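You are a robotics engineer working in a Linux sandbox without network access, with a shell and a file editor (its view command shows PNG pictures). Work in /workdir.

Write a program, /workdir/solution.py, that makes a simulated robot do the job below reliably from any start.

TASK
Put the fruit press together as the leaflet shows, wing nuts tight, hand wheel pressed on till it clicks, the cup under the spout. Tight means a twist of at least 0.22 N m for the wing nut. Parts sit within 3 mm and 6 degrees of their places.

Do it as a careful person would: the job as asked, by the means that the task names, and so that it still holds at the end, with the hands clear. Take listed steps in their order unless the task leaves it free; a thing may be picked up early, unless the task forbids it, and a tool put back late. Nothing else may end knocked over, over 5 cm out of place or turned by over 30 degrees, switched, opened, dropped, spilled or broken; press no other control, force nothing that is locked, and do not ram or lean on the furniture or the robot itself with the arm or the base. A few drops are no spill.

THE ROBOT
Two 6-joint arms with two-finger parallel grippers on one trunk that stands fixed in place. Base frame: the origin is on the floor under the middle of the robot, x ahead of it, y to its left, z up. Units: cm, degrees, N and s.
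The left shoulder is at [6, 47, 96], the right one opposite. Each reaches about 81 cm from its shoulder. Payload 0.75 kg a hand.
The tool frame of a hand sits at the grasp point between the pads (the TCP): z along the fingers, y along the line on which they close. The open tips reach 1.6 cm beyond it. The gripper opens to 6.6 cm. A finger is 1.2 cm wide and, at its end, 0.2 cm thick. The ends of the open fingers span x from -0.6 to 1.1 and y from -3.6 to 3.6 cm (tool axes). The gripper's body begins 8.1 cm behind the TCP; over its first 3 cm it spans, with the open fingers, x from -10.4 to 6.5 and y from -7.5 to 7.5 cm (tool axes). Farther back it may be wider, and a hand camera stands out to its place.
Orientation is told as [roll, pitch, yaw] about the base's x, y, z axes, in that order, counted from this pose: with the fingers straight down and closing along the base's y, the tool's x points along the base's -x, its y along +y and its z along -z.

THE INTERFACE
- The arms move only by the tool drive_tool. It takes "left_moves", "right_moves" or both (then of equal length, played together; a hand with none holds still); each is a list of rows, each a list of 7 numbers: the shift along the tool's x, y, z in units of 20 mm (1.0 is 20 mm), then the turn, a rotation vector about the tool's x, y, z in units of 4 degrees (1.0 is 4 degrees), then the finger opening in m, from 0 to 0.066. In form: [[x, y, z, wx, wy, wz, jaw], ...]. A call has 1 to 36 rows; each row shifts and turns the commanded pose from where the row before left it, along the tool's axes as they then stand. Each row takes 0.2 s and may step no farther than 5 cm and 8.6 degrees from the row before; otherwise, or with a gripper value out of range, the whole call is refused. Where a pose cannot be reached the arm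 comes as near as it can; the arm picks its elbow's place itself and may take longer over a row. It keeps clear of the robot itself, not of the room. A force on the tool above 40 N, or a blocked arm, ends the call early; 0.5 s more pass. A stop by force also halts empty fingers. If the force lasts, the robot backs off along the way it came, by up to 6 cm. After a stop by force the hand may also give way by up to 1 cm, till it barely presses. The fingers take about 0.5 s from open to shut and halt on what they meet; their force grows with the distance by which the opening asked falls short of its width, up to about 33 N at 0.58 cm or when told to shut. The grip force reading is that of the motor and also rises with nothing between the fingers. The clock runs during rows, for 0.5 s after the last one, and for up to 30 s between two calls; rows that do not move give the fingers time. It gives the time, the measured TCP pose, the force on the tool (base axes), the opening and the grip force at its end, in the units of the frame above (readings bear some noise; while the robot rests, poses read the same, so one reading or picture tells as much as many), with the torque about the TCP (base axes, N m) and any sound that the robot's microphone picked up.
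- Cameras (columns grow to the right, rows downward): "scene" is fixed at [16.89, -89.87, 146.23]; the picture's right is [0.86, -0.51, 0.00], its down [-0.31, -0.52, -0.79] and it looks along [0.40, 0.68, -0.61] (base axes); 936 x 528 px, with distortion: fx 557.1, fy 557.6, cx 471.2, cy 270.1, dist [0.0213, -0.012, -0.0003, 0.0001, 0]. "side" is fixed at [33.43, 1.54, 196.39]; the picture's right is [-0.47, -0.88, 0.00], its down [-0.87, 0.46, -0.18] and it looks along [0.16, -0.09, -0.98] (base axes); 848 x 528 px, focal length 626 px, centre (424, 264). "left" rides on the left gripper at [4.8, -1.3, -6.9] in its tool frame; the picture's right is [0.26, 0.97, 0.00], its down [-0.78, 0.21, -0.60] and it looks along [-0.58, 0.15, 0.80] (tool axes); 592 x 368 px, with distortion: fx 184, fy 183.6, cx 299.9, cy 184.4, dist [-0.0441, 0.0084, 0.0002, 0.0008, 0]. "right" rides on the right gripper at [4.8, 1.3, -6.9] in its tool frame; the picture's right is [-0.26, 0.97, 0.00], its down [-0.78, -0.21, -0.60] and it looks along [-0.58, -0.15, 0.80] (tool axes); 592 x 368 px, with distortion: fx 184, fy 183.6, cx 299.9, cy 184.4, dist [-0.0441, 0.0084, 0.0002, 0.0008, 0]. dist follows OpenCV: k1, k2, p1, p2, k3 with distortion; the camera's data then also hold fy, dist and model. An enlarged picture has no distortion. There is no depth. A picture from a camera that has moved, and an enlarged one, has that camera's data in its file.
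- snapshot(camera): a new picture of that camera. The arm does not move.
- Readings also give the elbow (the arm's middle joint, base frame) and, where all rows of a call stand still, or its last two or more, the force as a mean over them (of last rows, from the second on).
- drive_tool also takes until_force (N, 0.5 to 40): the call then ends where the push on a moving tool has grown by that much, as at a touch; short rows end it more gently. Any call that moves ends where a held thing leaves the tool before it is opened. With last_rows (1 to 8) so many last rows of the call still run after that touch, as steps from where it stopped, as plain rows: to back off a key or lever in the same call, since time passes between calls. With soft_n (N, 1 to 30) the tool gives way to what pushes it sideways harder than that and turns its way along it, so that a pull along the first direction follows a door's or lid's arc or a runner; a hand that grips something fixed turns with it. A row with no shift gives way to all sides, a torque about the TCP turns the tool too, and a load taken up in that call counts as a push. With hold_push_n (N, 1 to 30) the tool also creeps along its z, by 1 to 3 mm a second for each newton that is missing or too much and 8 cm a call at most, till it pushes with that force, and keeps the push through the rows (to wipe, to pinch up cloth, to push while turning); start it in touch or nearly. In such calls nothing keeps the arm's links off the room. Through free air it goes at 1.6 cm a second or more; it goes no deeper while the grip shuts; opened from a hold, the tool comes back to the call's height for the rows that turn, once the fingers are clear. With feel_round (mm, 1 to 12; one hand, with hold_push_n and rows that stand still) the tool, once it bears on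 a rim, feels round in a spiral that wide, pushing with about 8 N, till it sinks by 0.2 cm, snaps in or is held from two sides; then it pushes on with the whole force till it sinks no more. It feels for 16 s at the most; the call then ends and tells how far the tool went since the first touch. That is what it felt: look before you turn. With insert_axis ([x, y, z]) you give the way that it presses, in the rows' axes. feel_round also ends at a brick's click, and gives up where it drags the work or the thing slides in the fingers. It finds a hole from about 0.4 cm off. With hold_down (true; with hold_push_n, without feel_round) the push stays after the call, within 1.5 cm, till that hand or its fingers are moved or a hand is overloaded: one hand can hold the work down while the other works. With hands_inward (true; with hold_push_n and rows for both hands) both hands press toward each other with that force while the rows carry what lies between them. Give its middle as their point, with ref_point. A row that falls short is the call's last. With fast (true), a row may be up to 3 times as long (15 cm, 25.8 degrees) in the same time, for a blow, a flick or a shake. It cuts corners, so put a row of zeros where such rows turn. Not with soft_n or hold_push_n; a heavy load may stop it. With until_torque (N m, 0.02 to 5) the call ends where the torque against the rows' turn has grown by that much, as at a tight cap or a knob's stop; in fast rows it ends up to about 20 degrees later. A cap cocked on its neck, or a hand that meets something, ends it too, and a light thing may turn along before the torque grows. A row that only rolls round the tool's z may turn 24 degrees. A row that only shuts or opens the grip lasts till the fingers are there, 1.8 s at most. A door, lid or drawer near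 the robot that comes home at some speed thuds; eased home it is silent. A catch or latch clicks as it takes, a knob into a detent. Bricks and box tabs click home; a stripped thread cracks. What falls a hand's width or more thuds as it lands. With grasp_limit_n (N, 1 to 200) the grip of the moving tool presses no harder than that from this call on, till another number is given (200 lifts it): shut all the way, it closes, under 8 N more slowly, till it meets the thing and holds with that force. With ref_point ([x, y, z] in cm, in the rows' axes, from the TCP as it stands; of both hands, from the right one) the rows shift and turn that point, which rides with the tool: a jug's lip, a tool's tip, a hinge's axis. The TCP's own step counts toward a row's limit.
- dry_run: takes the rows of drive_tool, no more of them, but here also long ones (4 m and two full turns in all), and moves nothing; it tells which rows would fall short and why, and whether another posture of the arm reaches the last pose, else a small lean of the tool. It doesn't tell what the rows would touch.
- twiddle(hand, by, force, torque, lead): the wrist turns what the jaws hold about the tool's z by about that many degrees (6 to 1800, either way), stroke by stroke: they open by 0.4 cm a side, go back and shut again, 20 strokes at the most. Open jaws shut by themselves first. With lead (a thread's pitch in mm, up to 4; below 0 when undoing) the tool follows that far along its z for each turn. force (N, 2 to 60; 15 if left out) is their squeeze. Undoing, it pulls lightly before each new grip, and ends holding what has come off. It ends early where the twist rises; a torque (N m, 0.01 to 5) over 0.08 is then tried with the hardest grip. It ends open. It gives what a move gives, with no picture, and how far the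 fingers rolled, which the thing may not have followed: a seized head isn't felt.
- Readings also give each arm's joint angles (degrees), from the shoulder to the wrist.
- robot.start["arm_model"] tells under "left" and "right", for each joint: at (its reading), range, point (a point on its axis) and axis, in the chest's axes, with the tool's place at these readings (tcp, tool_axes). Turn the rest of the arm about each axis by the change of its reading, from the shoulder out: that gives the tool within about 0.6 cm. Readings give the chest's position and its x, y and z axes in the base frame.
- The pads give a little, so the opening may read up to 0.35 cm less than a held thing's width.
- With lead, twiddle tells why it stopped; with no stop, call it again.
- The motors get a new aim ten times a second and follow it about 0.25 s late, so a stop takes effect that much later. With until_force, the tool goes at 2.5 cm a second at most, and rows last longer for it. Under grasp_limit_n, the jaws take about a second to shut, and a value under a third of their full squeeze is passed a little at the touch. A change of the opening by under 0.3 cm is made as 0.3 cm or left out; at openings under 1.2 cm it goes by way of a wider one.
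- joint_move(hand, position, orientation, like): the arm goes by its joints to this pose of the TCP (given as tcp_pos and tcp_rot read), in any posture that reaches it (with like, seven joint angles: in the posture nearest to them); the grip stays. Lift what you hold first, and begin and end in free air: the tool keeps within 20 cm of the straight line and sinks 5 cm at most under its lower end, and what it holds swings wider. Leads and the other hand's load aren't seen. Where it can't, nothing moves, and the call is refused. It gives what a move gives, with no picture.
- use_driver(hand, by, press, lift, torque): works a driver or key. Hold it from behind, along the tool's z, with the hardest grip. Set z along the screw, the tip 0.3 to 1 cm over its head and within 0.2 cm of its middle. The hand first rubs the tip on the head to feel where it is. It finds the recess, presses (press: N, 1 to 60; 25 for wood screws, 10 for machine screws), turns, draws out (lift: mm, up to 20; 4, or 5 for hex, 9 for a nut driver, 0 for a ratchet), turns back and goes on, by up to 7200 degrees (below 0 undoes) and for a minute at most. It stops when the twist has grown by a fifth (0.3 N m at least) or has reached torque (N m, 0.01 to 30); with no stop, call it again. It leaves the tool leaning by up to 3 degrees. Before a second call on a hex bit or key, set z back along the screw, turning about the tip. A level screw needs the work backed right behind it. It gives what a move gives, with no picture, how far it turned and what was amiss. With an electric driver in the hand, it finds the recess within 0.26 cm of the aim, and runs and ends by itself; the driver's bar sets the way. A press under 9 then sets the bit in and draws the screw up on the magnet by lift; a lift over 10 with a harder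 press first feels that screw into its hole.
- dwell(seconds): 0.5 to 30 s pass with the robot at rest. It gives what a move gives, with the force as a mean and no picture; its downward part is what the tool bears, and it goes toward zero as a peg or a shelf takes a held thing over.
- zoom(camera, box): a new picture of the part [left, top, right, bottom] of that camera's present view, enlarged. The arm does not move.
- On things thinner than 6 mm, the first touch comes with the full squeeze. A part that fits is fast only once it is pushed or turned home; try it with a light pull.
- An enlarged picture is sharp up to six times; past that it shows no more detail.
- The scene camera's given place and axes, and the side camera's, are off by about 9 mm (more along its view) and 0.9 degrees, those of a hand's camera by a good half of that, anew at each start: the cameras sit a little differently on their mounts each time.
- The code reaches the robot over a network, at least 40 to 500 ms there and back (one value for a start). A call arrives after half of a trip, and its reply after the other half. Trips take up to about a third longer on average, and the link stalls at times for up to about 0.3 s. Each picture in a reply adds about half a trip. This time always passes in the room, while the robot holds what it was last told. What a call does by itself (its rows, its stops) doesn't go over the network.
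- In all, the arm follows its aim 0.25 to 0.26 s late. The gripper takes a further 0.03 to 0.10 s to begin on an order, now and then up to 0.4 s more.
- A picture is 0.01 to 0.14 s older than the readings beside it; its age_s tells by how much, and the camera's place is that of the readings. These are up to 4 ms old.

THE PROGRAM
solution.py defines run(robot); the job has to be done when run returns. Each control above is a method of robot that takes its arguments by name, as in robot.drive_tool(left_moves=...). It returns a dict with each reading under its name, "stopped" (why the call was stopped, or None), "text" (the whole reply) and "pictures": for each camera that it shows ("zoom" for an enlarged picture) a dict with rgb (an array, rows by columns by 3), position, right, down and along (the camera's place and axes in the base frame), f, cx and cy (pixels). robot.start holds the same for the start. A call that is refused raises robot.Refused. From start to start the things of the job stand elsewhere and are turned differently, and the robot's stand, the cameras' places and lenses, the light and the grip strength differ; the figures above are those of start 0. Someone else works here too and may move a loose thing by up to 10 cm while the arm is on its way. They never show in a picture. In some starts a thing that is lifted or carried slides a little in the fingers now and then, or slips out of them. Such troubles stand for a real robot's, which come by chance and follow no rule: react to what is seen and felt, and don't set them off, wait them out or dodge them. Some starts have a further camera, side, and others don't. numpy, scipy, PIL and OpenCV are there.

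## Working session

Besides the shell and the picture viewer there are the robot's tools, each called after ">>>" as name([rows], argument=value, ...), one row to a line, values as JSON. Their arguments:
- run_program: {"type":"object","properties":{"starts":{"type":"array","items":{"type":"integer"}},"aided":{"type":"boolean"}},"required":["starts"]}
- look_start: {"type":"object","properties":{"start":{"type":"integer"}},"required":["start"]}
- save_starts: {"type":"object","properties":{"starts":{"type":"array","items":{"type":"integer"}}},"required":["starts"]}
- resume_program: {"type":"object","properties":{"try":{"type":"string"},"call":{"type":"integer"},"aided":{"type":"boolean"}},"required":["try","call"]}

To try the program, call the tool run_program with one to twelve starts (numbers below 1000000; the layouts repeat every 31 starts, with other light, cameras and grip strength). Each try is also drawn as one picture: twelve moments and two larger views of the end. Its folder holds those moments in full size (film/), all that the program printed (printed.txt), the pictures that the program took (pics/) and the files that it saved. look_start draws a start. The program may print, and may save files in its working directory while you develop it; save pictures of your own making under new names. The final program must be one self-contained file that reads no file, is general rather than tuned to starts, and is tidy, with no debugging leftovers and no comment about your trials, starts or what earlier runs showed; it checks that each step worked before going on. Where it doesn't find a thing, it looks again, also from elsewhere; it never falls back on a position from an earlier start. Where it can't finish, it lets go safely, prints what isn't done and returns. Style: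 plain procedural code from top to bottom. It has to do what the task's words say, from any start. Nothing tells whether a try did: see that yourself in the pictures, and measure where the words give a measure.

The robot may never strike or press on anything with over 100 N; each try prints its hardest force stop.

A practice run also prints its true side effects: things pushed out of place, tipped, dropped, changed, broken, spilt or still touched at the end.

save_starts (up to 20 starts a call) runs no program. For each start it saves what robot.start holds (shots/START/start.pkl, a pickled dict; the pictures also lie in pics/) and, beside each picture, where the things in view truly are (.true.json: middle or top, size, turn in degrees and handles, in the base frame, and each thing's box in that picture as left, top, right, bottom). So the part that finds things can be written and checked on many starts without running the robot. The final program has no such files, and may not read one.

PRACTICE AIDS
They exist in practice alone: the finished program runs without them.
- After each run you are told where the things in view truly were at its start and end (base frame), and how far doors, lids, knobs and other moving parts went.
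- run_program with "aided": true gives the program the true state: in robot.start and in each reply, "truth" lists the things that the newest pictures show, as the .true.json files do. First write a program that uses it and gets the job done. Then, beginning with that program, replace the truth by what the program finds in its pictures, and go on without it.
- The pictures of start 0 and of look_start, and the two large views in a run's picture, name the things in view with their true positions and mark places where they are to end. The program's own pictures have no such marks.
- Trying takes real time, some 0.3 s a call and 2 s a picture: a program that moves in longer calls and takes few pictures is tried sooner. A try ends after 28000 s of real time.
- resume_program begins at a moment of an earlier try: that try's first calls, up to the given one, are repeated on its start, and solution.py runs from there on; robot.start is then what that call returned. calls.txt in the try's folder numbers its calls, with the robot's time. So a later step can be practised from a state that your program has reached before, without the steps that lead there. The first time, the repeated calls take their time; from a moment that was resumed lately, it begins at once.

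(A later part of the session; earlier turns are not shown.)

```bash
cd /workdir/dev/src; cat a_math.py b_solids.py c_kinematics.py
```

```text
from contextlib import suppress
from functools import lru_cache
from itertools import islice, permutations

import cv2
import numpy as np
from scipy.spatial.transform import Rotation

cv2.setNumThreads(1)


class Record:
    def __init__(self, **fields):
        vars(self).update(fields)


class Setback(Exception):
    """A step that did not work and may be tried again."""


# ---------------------------------------------------------------- poses (cm, degrees)

X, Y, Z = np.eye(3)


def rot(vector):
    return cv2.Rodrigues(np.radians(np.asarray(vector, float)))[0]


def rotvec(R):
    return np.degrees(Rotation.from_matrix(R).as_rotvec())


def turns(axis, degrees):
    """Rotation matrices about a base axis (0, 1 or 2), for any array of angles."""
    c, s = np.cos(np.radians(degrees)), np.sin(np.radians(degrees))
    R = np.zeros(np.shape(degrees) + (3, 3))
    i, j = (axis + 1) % 3, (axis + 2) % 3
    R[..., axis, axis], R[..., i, i], R[..., j, j], R[..., i, j], R[..., j, i] = 1, c, c, -s, s
    return R


def pose(R=np.eye(3), p=np.zeros(3)):
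    T = np.zeros(max(R.shape[:-2], np.shape(p)[:-1], key=len) + (4, 4))
    T[..., :3, :3], T[..., :3, 3], T[..., 3, 3] = R, p, 1
    return T


def at(x=0.0, y=0.0, z=0.0, yaw=0.0):
    return pose(turns(2, yaw), (x, y, z))


def inverse(T):
    return np.linalg.inv(T)


def apply(T, points):
    return np.asarray(points) @ T[:3, :3].T + T[:3, 3]


def shifted(T, shift):
    return pose(T[..., :3, :3], T[..., :3, 3] + shift)


def nudged(T, step):
    """T shifted by step[:3] and turned about its own origin by step[3:], both in world axes."""
    return pose(rot(step[3:]) @ T[:3, :3], T[:3, 3] + step[:3])


def gap(A, B):
    """The step that nudges pose A onto pose B."""
    return np.r_[B[:3, 3] - A[:3, 3], rotvec(B[:3, :3] @ A[:3, :3].T)]


def norm(v):
    return np.sqrt(np.einsum('...i,...i', v, v))


def unit(v):
    return v / np.maximum(norm(v), 1e-9)[..., None]


def heading(v):
    return np.degrees(np.arctan2(v[1], v[0]))


def wrap(angle, period=360.0):
    return (angle + period / 2) % period - period / 2


def lean(T):
    return np.degrees(np.arccos(np.clip(T[2, 2], -1, 1)))


# ---------------------------------------------------------------- solid models
# A model is a set of convex solids and upright drums. Its marks are what a camera can see of it: rows
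# of point, direction and flank. A mark with a flank lies that far beside a drum's axis, on its outline.

def spaced(a, b, step):
    n = int(np.clip(round(norm(b - a) / step), 2, 25 / step))
    return a + np.outer((np.arange(n) + 0.5) / n, b - a)


def line(a, b, flanks=(0.0, 0.0)):
    a, b = np.array(a, float), np.array(b, float)
    points = spaced(a, b, 0.2)
    return Record(marks=np.c_[points, np.tile(unit(b - a), (len(points), 1)), np.linspace(*flanks, len(points))])


def circle(r, z, x=0.0, y=0.0, flank=0.0):
    a = np.linspace(0, 2 * np.pi, int(10 * np.pi * r), endpoint=False)
    return Record(marks=np.c_[x + r * np.cos(a), y + r * np.sin(a), z + 0 * a, -np.sin(a), np.cos(a), 0 * a, flank + 0 * a])


def loft(low, high, marked=True):
    """The convex solid between two matching polygons of up to six corners."""
    low, high = np.array(low, float), np.array(high, float)
    corners = np.vstack([low, high])
    ahead_low, ahead_high = np.roll(low, -1, 0), np.roll(high, -1, 0)
    ends = [np.cross(face[1] - face[0], face[2] - face[1]) for face in (low, high)]
    normals = unit(np.vstack([ends, np.cross(ahead_high - low, high - ahead_low)]))
    normals *= np.sign(np.sum(normals * (np.vstack([low[0], high[0], low]) - corners.mean(0)), 1))[:, None]
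    edges = list(zip(np.vstack([low, high, low]), np.vstack([ahead_low, ahead_high, high])))
    return Record(planes=np.resize(np.c_[normals, (normals @ corners.T).max(1)], (8, 4)), corners=corners,
                  skin=np.vstack([corners] + [spaced(a, b, 0.7) for a, b in edges]),
                  marks=np.vstack([line(a, b).marks for a, b in edges]) if marked else np.zeros((0, 7)))


def prism(outline, z0, z1, place=np.eye(4), marked=True):
    return loft(*[apply(place, [(x, y, z) for x, y in outline]) for z in (z0, z1)], marked)


def box(x0, x1, y0, y1, z0, z1, place=np.eye(4), marked=True):
    return prism([(x0, y0), (x1, y0), (x1, y1), (x0, y1)], z0, z1, place, marked)


def drum(r, z0, z1, x=0.0, y=0.0, bore=0.0, r_top=None, marked=True):
    """An upright cylinder, cone or tube."""
    r_top = r_top or r
    edges = [circle(r, z0, x, y), circle(r_top, z1, x, y)] + [circle(bore, z, x, y) for z in (z0, z1)]
    if z1 - z0 > 0.45:
        edges += [line((x, y, z0), (x, y, z1), (side * r, side * r_top)) for side in (1, -1)]
    rings = [circle(max(r, r_top), z, x, y) for z in np.linspace(z0, z1, 2 + int((z1 - z0) / max(r, 0.7)))]
    return Record(drum=[x, y, z0, z1, r, r_top, bore], skin=np.vstack([c.marks[::2, :3] for c in rings]),
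                  marks=np.vstack([e.marks for e in edges]) if marked else np.zeros((0, 7)))


def model(*solids, **traits):
    convex = [s for s in solids if hasattr(s, 'planes')]
    m = Record(planes=np.array([s.planes for s in convex]).reshape(-1, 8, 4),
               middles=np.array([s.corners.mean(0) for s in convex]).reshape(-1, 3),
               radii=np.array([norm(s.corners - s.corners.mean(0)).max() for s in convex]),
               drums=np.array([s.drum for s in solids if hasattr(s, 'drum')]).reshape(-1, 7),
               skin=np.vstack([s.skin for s in solids if hasattr(s, 'skin')]), **traits)
    marks = np.vstack([s.marks for s in solids])
    marks = marks[(distance(m, marks[:, :3]) > -0.03) | (marks[:, 6] != 0)]
    m.marks = marks[np.random.default_rng(0).permutation(len(marks))]
    m.low, m.high = m.skin.min(0), m.skin.max(0)
    m.middle = (m.low + m.high) / 2
    m.radius = norm(m.skin - m.middle).max()
    return m


def distance(m, points):
    """Signed distance from points (in the model's frame) to the model."""
    d = np.full(len(points), np.inf)
    if len(m.planes):
        d = (m.planes[:, :, :3] @ points.T - m.planes[:, :, 3:]).max(1).min(0)
    if len(m.drums):
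        x, y, z0, z1, r0, r1, bore = m.drums.T[:, :, None]
        r = np.hypot(points[:, 0] - x, points[:, 1] - y)
        side = np.maximum(r - np.maximum(r0, r1), np.where(bore > 0, bore - r, -np.inf))
        end = np.maximum(z0 - points[:, 2], points[:, 2] - z1)
        both = np.hypot(np.maximum(side, 0), np.maximum(end, 0)) + np.minimum(np.maximum(side, end), 0)
        d = np.minimum(d, both.min(0))
    return d


def scenery(shapes):
    """A list of (model, pose), made ready for many tests of clearance."""
    return Record(shapes=shapes, into=inverse(np.array([T for _, T in shapes])),
                  middles=np.array([m.middle for m, _ in shapes]), halves=np.array([m.high - m.middle for m, _ in shapes]))


def clearance(shapes, others, enough, too_little=0.0):
    """The least distance from a list of (model, pose) to a scenery, exact between the two bounds."""
    least = enough
    for a, A in shapes:
        T = others.into @ A
        R, half = T[:, :3, :3], a.high - a.middle
        offset = R @ a.middle + T[:, :3, 3] - others.middles
        apart = np.maximum(np.abs(offset) - np.abs(R) @ half - others.halves,
                           np.abs(offset[:, None] @ R)[:, 0] - (others.halves[:, None] @ np.abs(R))[:, 0] - half).max(1)
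        for k in np.nonzero(apart < max(least, 0))[0]:
            b = others.shapes[k][0]
            for m, points in ((b, apply(T[k], a.skin)), (a, apply(inverse(T[k]), b.skin))):
                inside = np.abs(points - m.middle) < m.high - m.middle + max(least, 0)
                points = points[inside[:, 0] & inside[:, 1] & inside[:, 2]]
                if len(points):
                    least = min(least, distance(m, points).min())
            if least < too_little:
                return least
    return least


def blocks(m, eye, points):
    """Which lines of sight from eye to points (in the model's frame) the model cuts."""
    length = norm(points - eye)
    rays = (points - eye) / length[:, None]
    hidden = np.zeros(len(points), bool)
    if len(m.planes):
        to = m.middles - eye
        i, j = np.nonzero(np.sum(to ** 2, 1) - (rays @ to.T) ** 2 < m.radii ** 2)
        slope = np.einsum('nkc,nc->nk', m.planes[j, :, :3], rays[i])
        t = (m.planes[:, :, 3] - m.planes[:, :, :3] @ eye)[j] / np.where(np.abs(slope) < 1e-9, 1e-9, slope)
        enter = np.maximum(np.where(slope <= -1e-9, t, -np.inf).max(1), 0)
        leave = np.minimum(np.where(slope > -1e-9, t, np.inf).min(1), length[i])
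        hidden[i[leave - enter > 0.04]] = True
    if len(m.drums):
        x, y, z0, z1, r0, r1, bore = m.drums.T[:, :, None]
        flat = rays[:, 0] ** 2 + rays[:, 1] ** 2 + 1e-12
        nearest = ((x - eye[0]) * rays[:, 0] + (y - eye[1]) * rays[:, 1]) / flat
        miss = (x - eye[0]) ** 2 + (y - eye[1]) ** 2 - nearest ** 2 * flat
        rise = np.where(np.abs(rays[:, 2]) < 1e-9, 1e-9, rays[:, 2])
        t0, t1 = (z0 - eye[2]) / rise, (z1 - eye[2]) / rise
        enter, leave = np.maximum(np.minimum(t0, t1), 0), np.minimum(np.maximum(t0, t1), length)
        inside = []
        for r in (np.minimum(r0, r1) - 0.01, bore):
            half = np.sqrt(np.maximum(r ** 2 - miss, 0) / flat)
            inside.append(np.maximum(np.minimum(leave, nearest + half) - np.maximum(enter, nearest - half), 0))
        hidden |= (inside[0] - inside[1] > 0.04).any(0)
    return hidden


def hidden_by(shapes, eye, points):
    hidden = np.zeros(len(points), bool)
    rays = unit(points - eye)
    for m, T in shapes:
        near = ~hidden & (norm(np.cross(apply(T, m.middle) - eye, rays)) < m.radius)
        if near.any():
            hidden[near] = blocks(m, apply(inverse(T), eye), apply(inverse(T), points[near]))
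    return hidden


def seen_from(marks, eye):
    """Where the marks lie for an eye (or an array of eyes) in the model's frame."""
    points, along, flank = marks[:, :3], marks[:, 3:6], marks[:, 6:]
    back = eye[..., None, :] - points
    back = back - along * np.sum(back * along, -1, keepdims=True)
    near = np.minimum(np.abs(flank) / np.maximum(norm(back), 1e-6)[..., None], 1)
    back = unit(back)
    return points + np.abs(flank) * near * back + flank * np.sqrt(1 - near ** 2) * np.cross(along, back)


# ---------------------------------------------------------------- arm kinematics

UPPER_ARM, FOREARM, HAND, BEND = 30.585, 29.98, 19.96, 11.25
LOWEST = np.array([-172.0, -100, 28.0, -170, -100, -170])
HIGHEST = np.array([172.0, 68.8, 170, 170, 121, 170])
LEEWAY = np.array([1.0, 1, 3, 3, 3, 3])
FINGERS_DOWN = np.diag([-1.0, 1, -1])


def links(arm, q):
    """Poses of the upper arm (at the shoulder), the forearm (at the elbow) and the tool."""
    swing = turns(2, q[..., 0])
    upper = swing @ turns(1, q[..., 1] + BEND)
    elbow = arm.shoulder + upper[..., 2] * UPPER_ARM
    fore = swing @ turns(1, q[..., 1] + q[..., 2]) @ turns(2, q[..., 3])
    tool = fore @ turns(1, q[..., 4]) @ turns(2, q[..., 5])
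    tcp = elbow + fore[..., 2] * FOREARM + tool[..., 2] * HAND
    return pose(upper, arm.shoulder), pose(fore, elbow), pose(tool, tcp)


def forward(arm, q):
    return links(arm, q)[2]


def backward(arm, T, near):
    """The joint angles for tool poses T, with the wrist bent the way that lies nearest to the angles near."""
    w = T[..., :3, 3] - T[..., :3, 2] * HAND - arm.shoulder
    d = np.maximum(norm(w), 1.0)
    swing = np.degrees(np.arctan2(w[..., 1], w[..., 0]))
    drop = np.degrees(np.arccos(w[..., 2] / d))
    a = np.degrees(np.arccos(np.clip((UPPER_ARM ** 2 + d * d - FOREARM ** 2) / (2 * UPPER_ARM * d), -1, 1)))
    b = np.degrees(np.arccos(np.clip((FOREARM ** 2 + d * d - UPPER_ARM ** 2) / (2 * FOREARM * d), -1, 1)))
    W = np.swapaxes(turns(2, swing) @ turns(1, drop + b), -1, -2) @ T[..., :3, :3]
    both = [np.stack([swing, drop - a - BEND, a + b + BEND,
                      np.degrees(np.arctan2(s * W[..., 1, 2], s * W[..., 0, 2])),
                      s * np.degrees(np.arccos(np.clip(W[..., 2, 2], -1, 1))),
                      np.degrees(np.arctan2(s * W[..., 2, 1], -s * W[..., 2, 0]))], -1) for s in (1, -1)]
    return np.where((norm(both[0] - near) <= norm(both[1] - near))[..., None], *both)


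def allowed(q, leeway=0.0):
    return np.all((q >= LOWEST - leeway * LEEWAY) & (q <= HIGHEST + leeway * LEEWAY), -1)


def jacobian(arm, q):
    """How the tool is nudged by one degree of each joint."""
    upper, fore, tool = links(arm, q)
    wrist = tool[:3, 3] - tool[:3, 2] * HAND
    axes = np.array([Z, upper[:3, 1], upper[:3, 1], fore[:3, 2], fore[:3, 1], tool[:3, 2]])
    pivots = np.array([arm.shoulder, arm.shoulder, fore[:3, 3], wrist, wrist, wrist])
    return np.hstack([np.radians(np.cross(axes, tool[:3, 3] - pivots)), axes]).T


def read_joints(arm, reply):
    """The motors' angles; the tool's reading has more digits and sharpens them."""
    q = np.array(reply[arm.name + '_joint angles'])[[0, 1, 3, 4, 5, 6]] * arm.mirror
    roll, pitch, yaw = reply[arm.name + '_tcp_rot']
    T = pose(turns(2, yaw) @ turns(1, pitch) @ turns(0, roll) @ FINGERS_DOWN, reply[arm.name + '_tcp_pos'])
    weight = np.array([6, 6, 6, 1, 1, 1])
    J = jacobian(arm, q) * weight[:, None]
    return q + np.linalg.solve(J.T @ J + np.eye(6), J.T @ (weight * gap(forward(arm, q), T)))
```

```bash
cd /workdir/dev/src; cat d_parts.py e_state.py
```

```text
# ---------------------------------------------------------------- the press and its parts

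TABLE = 74.0
TRAY_FLOOR, POCKET_TOP, POCKET_RADIUS = 5.53, 7.45, 5.525
POST_Y, POST_TOP, COLUMN_TOP = 9.8, 20.12, 11.79
PAD_X, PAD_TOP = -12.19, 0.23
HOOP_HOME, YOKE_HOME = 13.45, 15.58
STAVE_LENGTH, SLEEVE_LENGTH, BEAM_LOW, BEAM_TOP, PIN_FOOT, PIN_TOP = 9.0, 6.0, 2.21, 3.54, 9.3, 10.6
RACK_SLOTS = [at(5.2 * k, 0, 0.8) for k in range(-2, 3)]
SIDEWAYS = pose(turns(0, 90))


def base_solids():
    solids = [drum(8.48, 5.28, TRAY_FLOOR, marked=False), drum(8.48, 5.28, 6.79, bore=8.07), circle(8.07, TRAY_FLOOR),
              drum(3.48, 0, PAD_TOP, PAD_X), box(PAD_X + 3.3, 0, -0.87, 0.87, 0, PAD_TOP),
              box(-11.16, -8.2, -1.05, 1.05, 5.28, TRAY_FLOOR)]
    for k in range(10):
        solids += [box(r, r + 0.29, -0.85, 0.85, TRAY_FLOOR, POCKET_TOP, at(yaw=18 + 36 * k)) for r in (4.61, 6.15)]
        solids += [prism([(5.4, -0.22), (6.28, -0.5), (6.28, 0.5), (5.4, 0.22)], TRAY_FLOOR, 7.4, at(yaw=36 * k))]
    for side in (1, -1):
        y = side * POST_Y
        solids += [drum(0.4, COLUMN_TOP, POST_TOP, 0, y), drum(1.29, 6.6, COLUMN_TOP, 0, y, r_top=1.09),
                   box(-1.3, 1.3, y - 1.3, y + 1.3, 0.6, 6.6), box(-4.29, 4.29, y - 1.56, y + 1.56, 0, 0.6),
                   box(-11.16, -8.2, side * 1.05, side * 1.48, 5.28, 6.66)]
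    return solids


def part(name, solids, colour, spots, rests=(np.eye(4),), swing=180):
    """spots show the part's colour and the halo beside them does not; rests are its ways to lie."""
    m = model(*solids, name=name, colour=colour, spots=np.array(spots, float), rests=rests, swing=swing)
    halo = np.vstack([m.spots + apply(at(yaw=a), X * r) for r in (1, 1.7, 2.6, 3.5) for a in range(0, 360, 30)])
    halo = halo[np.abs(distance(m, halo) - 1.1) < 0.4]
    m.halo = halo[np.random.default_rng(0).permutation(len(halo))[:16]]
    return m


def ring(r, z, n=8):
    return [(r * np.cos(a), r * np.sin(a), z) for a in (np.arange(n) + 0.5) * 2 * np.pi / n]


def rack_solids():
    return [box(-12.76, 12.76, -3.38, 3.38, 0, 0.75)] + [box(-12.76, 12.76, y, y + 0.84, 0.75, 2.53) for y in (0.63, -1.47)]


def stave_solid(place=np.eye(4)):
    return box(-1.35, 1.35, -0.47, 0.47, 0, STAVE_LENGTH, place)


WING = [(0.8, 0.0), (1.72, 0.85), (1.75, 2.07), (1.32, 2.22), (0.62, 1.1)]
BASE = part('base', base_solids(), 'green', ring(7.5, 6, 6) + [(0, 0, 5.5), (-10.5, 0, 6), (PAD_X - 2, 0, 0)] +
            [(x, side * POST_Y, z) for side in (1, -1) for x, z in ((-3, 0), (3, 0), (0, 10))], swing=30)
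LEAFLET = part('leaflet', [prism([(0, 0.7), (18, 0), (15, 26.6)], -21, 21, SIDEWAYS, marked=False),
                           line((0, -21, 0.7), (0, 21, 0.7)), line((15, -21, 26.6), (15, 21, 26.6)),
                           line((0, -21, 0.7), (15, -21, 26.6)), line((0, 21, 0.7), (15, 21, 26.6))],
               'pale', [(15 * s, y, 0.7 + 26 * s) for s in (0.03, 0.3, 0.6) for y in (-20, -10, 0, 10, 20)], swing=20)
RACK = part('rack', rack_solids(), 'slate', [(x, y, 0.7) for x in (-11, -4, 4, 11) for y in (-2.4, 2.4)])
FULL_RACK = part('rack', rack_solids() + [stave_solid(slot) for slot in RACK_SLOTS], 'slate', RACK.spots)
STAVE = part('stave', [stave_solid()], 'oak', [(0, 0, z) for z in (3, 4.5, 6, 7.5, 8.5)],
             (np.eye(4), at(0, 4.5, 0.5) @ SIDEWAYS, at(-4.5, 0, 1.4) @ pose(turns(1, 90))))
STRAINER = part('strainer', [drum(4.41, 0, 0.2), drum(0.79, 0.2, 3.0)], 'pale', ring(4, 0.2) + ring(2, 0.2, 4))
HOOP = part('hoop', [drum(6.6, 0, 1.5, bore=4.76)], 'pale', ring(5.7, 1.5, 12))
SLEEVE = part('sleeve', [drum(1.0, 0, SLEEVE_LENGTH, bore=0.44)], 'pale', ring(0.72, SLEEVE_LENGTH, 6),
              (np.eye(4), at(0, 3, 1) @ SIDEWAYS))
YOKE = part('yoke', [box(-11.37, 11.37, -1.29, 1.29, BEAM_LOW, BEAM_TOP), drum(1.59, 2.18, 4.15), drum(4.47, 0, 0.5),
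                     drum(0.63, 0.5, 8.92), drum(0.9, 8.92, PIN_FOOT), drum(0.47, PIN_FOOT, PIN_TOP),
                     circle(0.46, BEAM_TOP, POST_Y), circle(0.46, BEAM_TOP, -POST_Y)],
            'red', [(x, 0, 3) for x in (-10.8, -8, -5.5, -3, 3, 5.5, 8, 10.8)])
NUT = part('nut', [drum(0.84, 0, 1.1, bore=0.48)] + [prism(WING, -0.23, 0.23, at(yaw=a) @ SIDEWAYS) for a in (0, 180)],
           'brass', [(x, 0, z) for x, z in ((-1.4, 1.5), (-1, 0.8), (0, 0.5), (1, 0.8), (1.4, 1.5))],
           (at(0, 0.9, 0.84) @ SIDEWAYS, np.eye(4), at(z=2.22) @ pose(turns(0, 180)), at(0, 0.9, 1.26) @ pose(turns(0, 118.6))))
WHEEL = part('wheel', [drum(4.43, 0.51, 1.07, bore=3.87, marked=False), circle(4.15, 0.79, flank=0.46), circle(4.15, 0.79, flank=-0.46),
                       drum(1.3, 0, 2.43), circle(1.3, 1.36)] + [box(1.2, 3.9, -0.34, 0.34, 0.61, 1.0, at(yaw=90 * k)) for k in range(4)],
             'red', ring(4.15, 0.8, 12) + [(0, 0, 2)])
CUP = part('cup', [drum(2.6, 0, 3.74, bore=2.51, marked=False), drum(2.74, 3.74, 3.88, bore=2.51), drum(2.6, 0, 0.1, marked=False),
                   circle(2.6, 0), circle(2.51, 0.1)] + [line((0, 0, 0), (0, 0, 3.74), (r, r)) for r in (2.6, -2.6)],
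           'enamel', ring(1.2, 3, 6), (np.eye(4), at(0, 1.9, 2.65) @ SIDEWAYS))
BUILT = model(drum(6.6, TRAY_FLOOR, 15), box(-1.3, 1.3, -11.4, 11.4, COLUMN_TOP, POST_TOP), drum(1.5, POST_TOP, YOKE_HOME + PIN_TOP))
ELBOW_ROOM = model(drum(11, 0, 1))

# ---------------------------------------------------------------- the robot's own shape


def finger(side, opening):
    def section(x0, x1, y0, y1, z):
        return [(x, side * (opening / 2 + y), z) for x, y in ((x0, y0), (x1, y0), (x1, y1), (x0, y1))]

    tip, knee = section(-0.11, 0.85, -0.03, 0.18, 1.59), section(-1.98, 2.0, 0.47, 2.32, -3.8)
    root, foot = section(-2.6, 3.0, 0.5, 2.9, -4.9), section(-2.0, 2.5, 0.5, 3.0, -7.8)
    return [loft(tip, knee, marked=False), loft(knee, root, marked=False), loft(root, foot, marked=False),
            line(tip[0], tip[1]), line(tip[0], knee[0]), line(tip[2], knee[2])]


@lru_cache(maxsize=None)
def fingers(opening):
    return model(*finger(1, opening), *finger(-1, opening))


PALM = model(*[box(*size, marked=False) for size in (
    (-2, 2, -7.7, 7.7, -10.4, -7.8), (-3.7, 3.6, -3, 3, -10.6, -8.1), (-2.7, 2.7, -2.9, 2.9, -22, -10.5))])
MOUNT = model(box(-12.2, -6, -2.3, 2.3, -14.8, -9.6, marked=False), box(-6, -3, -2, 2, -14.5, -11.5, marked=False))
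LENS = model(box(3, 6.6, -2.5, 2.5, -9.6, -7.2, marked=False))
FORE = model(drum(3.5, 0, FOREARM + 1, marked=False), drum(5.5, -2, 15, marked=False))
HOUSING = model(drum(5.5, 19, 28, marked=False))
UPPER = model(drum(5.5, 0, UPPER_ARM + 2, marked=False))
TRUNK = model(box(-20, 19, -62, 62, 60, 84, marked=False), box(-8, 8, -6, 6, 84, 170, marked=False))
TABLE_TOP = model(box(-25, 47, -68, 68, -5, 0, marked=False))
WALL = model(box(-70, 60, 69, 80, -10, 80, marked=False))


# ---------------------------------------------------------------- what is known of the room
# One Kalman filter holds the errors of the cameras' mounts, of the arms' readings and of every thing's pose.

world = Record()
JOINT_ERROR = [0.7, 0.7, 0.7, 2.0, 2.0, 2.0]
JOINT_SLACK = np.array([0.1, 0.16, 0.16, 0.45, 0.45, 0.45])
STANDING = [1.5, 1.5, 0.02, 0.1, 0.1, 8.0]


def reserve(sigma):
    slot = slice(len(world.x), len(world.x) + len(sigma))
    world.x = np.r_[world.x, np.zeros(len(sigma))]
    world.P = np.pad(world.P, (0, len(sigma)))
    world.P[slot, slot] = np.diag(np.square(sigma))
    return slot


def new_thing(kind, T, sigma, hand=None):
    thing = Record(kind=kind, slot=reserve(np.zeros(6)), seated=False)
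    reseat(thing, T, sigma, hand)
    return thing


def reseat(thing, T, sigma, hand=None):
    """Start the thing's estimate afresh; T and sigma are in the room's axes, or in the tool's of a hand."""
    thing.T, thing.hand = T, hand
    world.x[thing.slot] = world.P[thing.slot] = world.P[:, thing.slot] = 0
    world.P[thing.slot, thing.slot] = np.diag(np.square(sigma))


def doubt(thing, sigma):
    """Widen the thing's estimate by nudges about its origin or, if it is held, about the TCP."""
    spread = about(np.eye(6), own_pose(thing)[:3, 3] * bool(thing.hand)) * sigma
    world.P[thing.slot, thing.slot] += spread @ spread.T


def lose(thing):
    """The thing is no longer where it was thought to be; it has to be looked for round there."""
    reseat(thing, place(thing), STANDING)
    thing.seated = False
    world.things.remove(thing)
    world.lost.append(thing)
    for arm in world.arms:
        arm.held = None if arm.held is thing else arm.held


def true_joints(arm, stance=None):
    return (stance[arm.name][0] if stance else arm.q) + world.x[arm.error] + world.x[arm.slack]


def tool_pose(arm, stance=None):
    return shifted(forward(arm, true_joints(arm, stance)), world.x[arm.stand])


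def own_pose(thing):
    return nudged(thing.T, world.x[thing.slot])


def place(thing, stance=None):
    return tool_pose(thing.hand, stance) @ own_pose(thing) if thing.hand else own_pose(thing)


def sway(thing, centre, stance=None):
    """How a point fixed to the thing is nudged by each number of the filter."""
    J = np.zeros((6, len(world.x)))
    own, carrier = np.eye(6), np.eye(4)
    if thing.hand:
        arm, carrier = thing.hand, tool_pose(thing.hand, stance)
        J[:, arm.error] = J[:, arm.slack] = about(jacobian(arm, true_joints(arm, stance)), centre - carrier[:3, 3])
        J[:3, arm.stand] = np.eye(3)
        own = np.kron(np.eye(2), carrier[:3, :3])
    J[:, thing.slot] = about(own, centre - apply(carrier, own_pose(thing)[:3, 3]))
    return J


def about(nudges, lever):
    return np.vstack([nudges[:3] + np.radians(np.cross(nudges[3:].T, lever)).T, nudges[3:]])


def loosen(arm, travel):
    """The play in the joints is known less well the farther they have moved."""
    kept = np.exp(-(travel + 0.2 * travel.max()) / 60)
    world.x[arm.slack] *= kept
    world.P[arm.slack] *= kept[:, None]
    world.P[:, arm.slack] *= kept
    world.P[arm.slack, arm.slack] += np.diag(JOINT_SLACK ** 2 * (1 - kept ** 2))


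def arm_shapes(arm, q, opening):
    upper, fore, tool = [shifted(T, world.x[arm.stand]) for T in links(arm, q)]
    return [(fingers(round(opening, 1)), tool), (PALM, tool), (MOUNT, tool), (LENS, tool), (FORE, fore), (UPPER, upper), (HOUSING, fore)]


def shapes_of(things, stance=None):
    return [(thing.kind, place(thing, stance)) for thing in things]


def camera_pose(picture):
    axes = np.array([picture['right'], picture['down'], picture['along']]).T
    return pose(Rotation.from_matrix(axes).as_matrix(), picture['position'])


def set_up(robot):
    start = robot.start
    world.robot, world.x, world.P = robot, np.zeros(0), np.zeros((0, 0))
    world.arms, world.cameras, world.things, world.lost, world.random = [], [], [], [], np.random.default_rng(0)
    for name, side in (('right', 1), ('left', -1)):
        shoulder = np.add(start['chest position'], start['arm_model'][name]['point'][1])
        arm = Record(name=name, mirror=np.array([side, 1, 1, side, 1, side]), shoulder=shoulder, held=None, bias=np.zeros(6), astray=False,
                     error=reserve(JOINT_ERROR), slack=reserve(JOINT_SLACK), stand=reserve([0.25, 0.25, 0.25]))
        arm.q, arm.opening, arm.jaw = read_joints(arm, start), start[name + '_finger_gap'], 6.6
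        arm.fingers = new_thing(None, np.eye(4), [0.03, 0.03, 0.03, 0.1, 0.1, 0.1], arm)
        world.arms.append(arm)
    for name, picture in start['pictures'].items():
        arm = next((arm for arm in world.arms if arm.name == name), None)
        if arm:
            mount = inverse(forward(arm, arm.q)) @ camera_pose(picture)
            camera = arm.camera = new_thing(None, mount, [0.35, 0.35, 0.35, 0.4, 0.4, 0.4], arm)
        else:
            camera = new_thing(None, camera_pose(picture), [0.8, 0.8, 0.8, 0.7, 0.7, 0.7])
        camera.name, camera.lens = name, lens_of(picture)
        world.cameras.append(camera)


def lens_of(picture):
    return Record(f=np.array([picture['f'], picture.get('fy', picture['f'])]), size=np.array(picture['rgb'].shape[1::-1]),
                  centre=np.array([picture['cx'], picture['cy']]) - 0.5, dist=picture.get('dist'))
```

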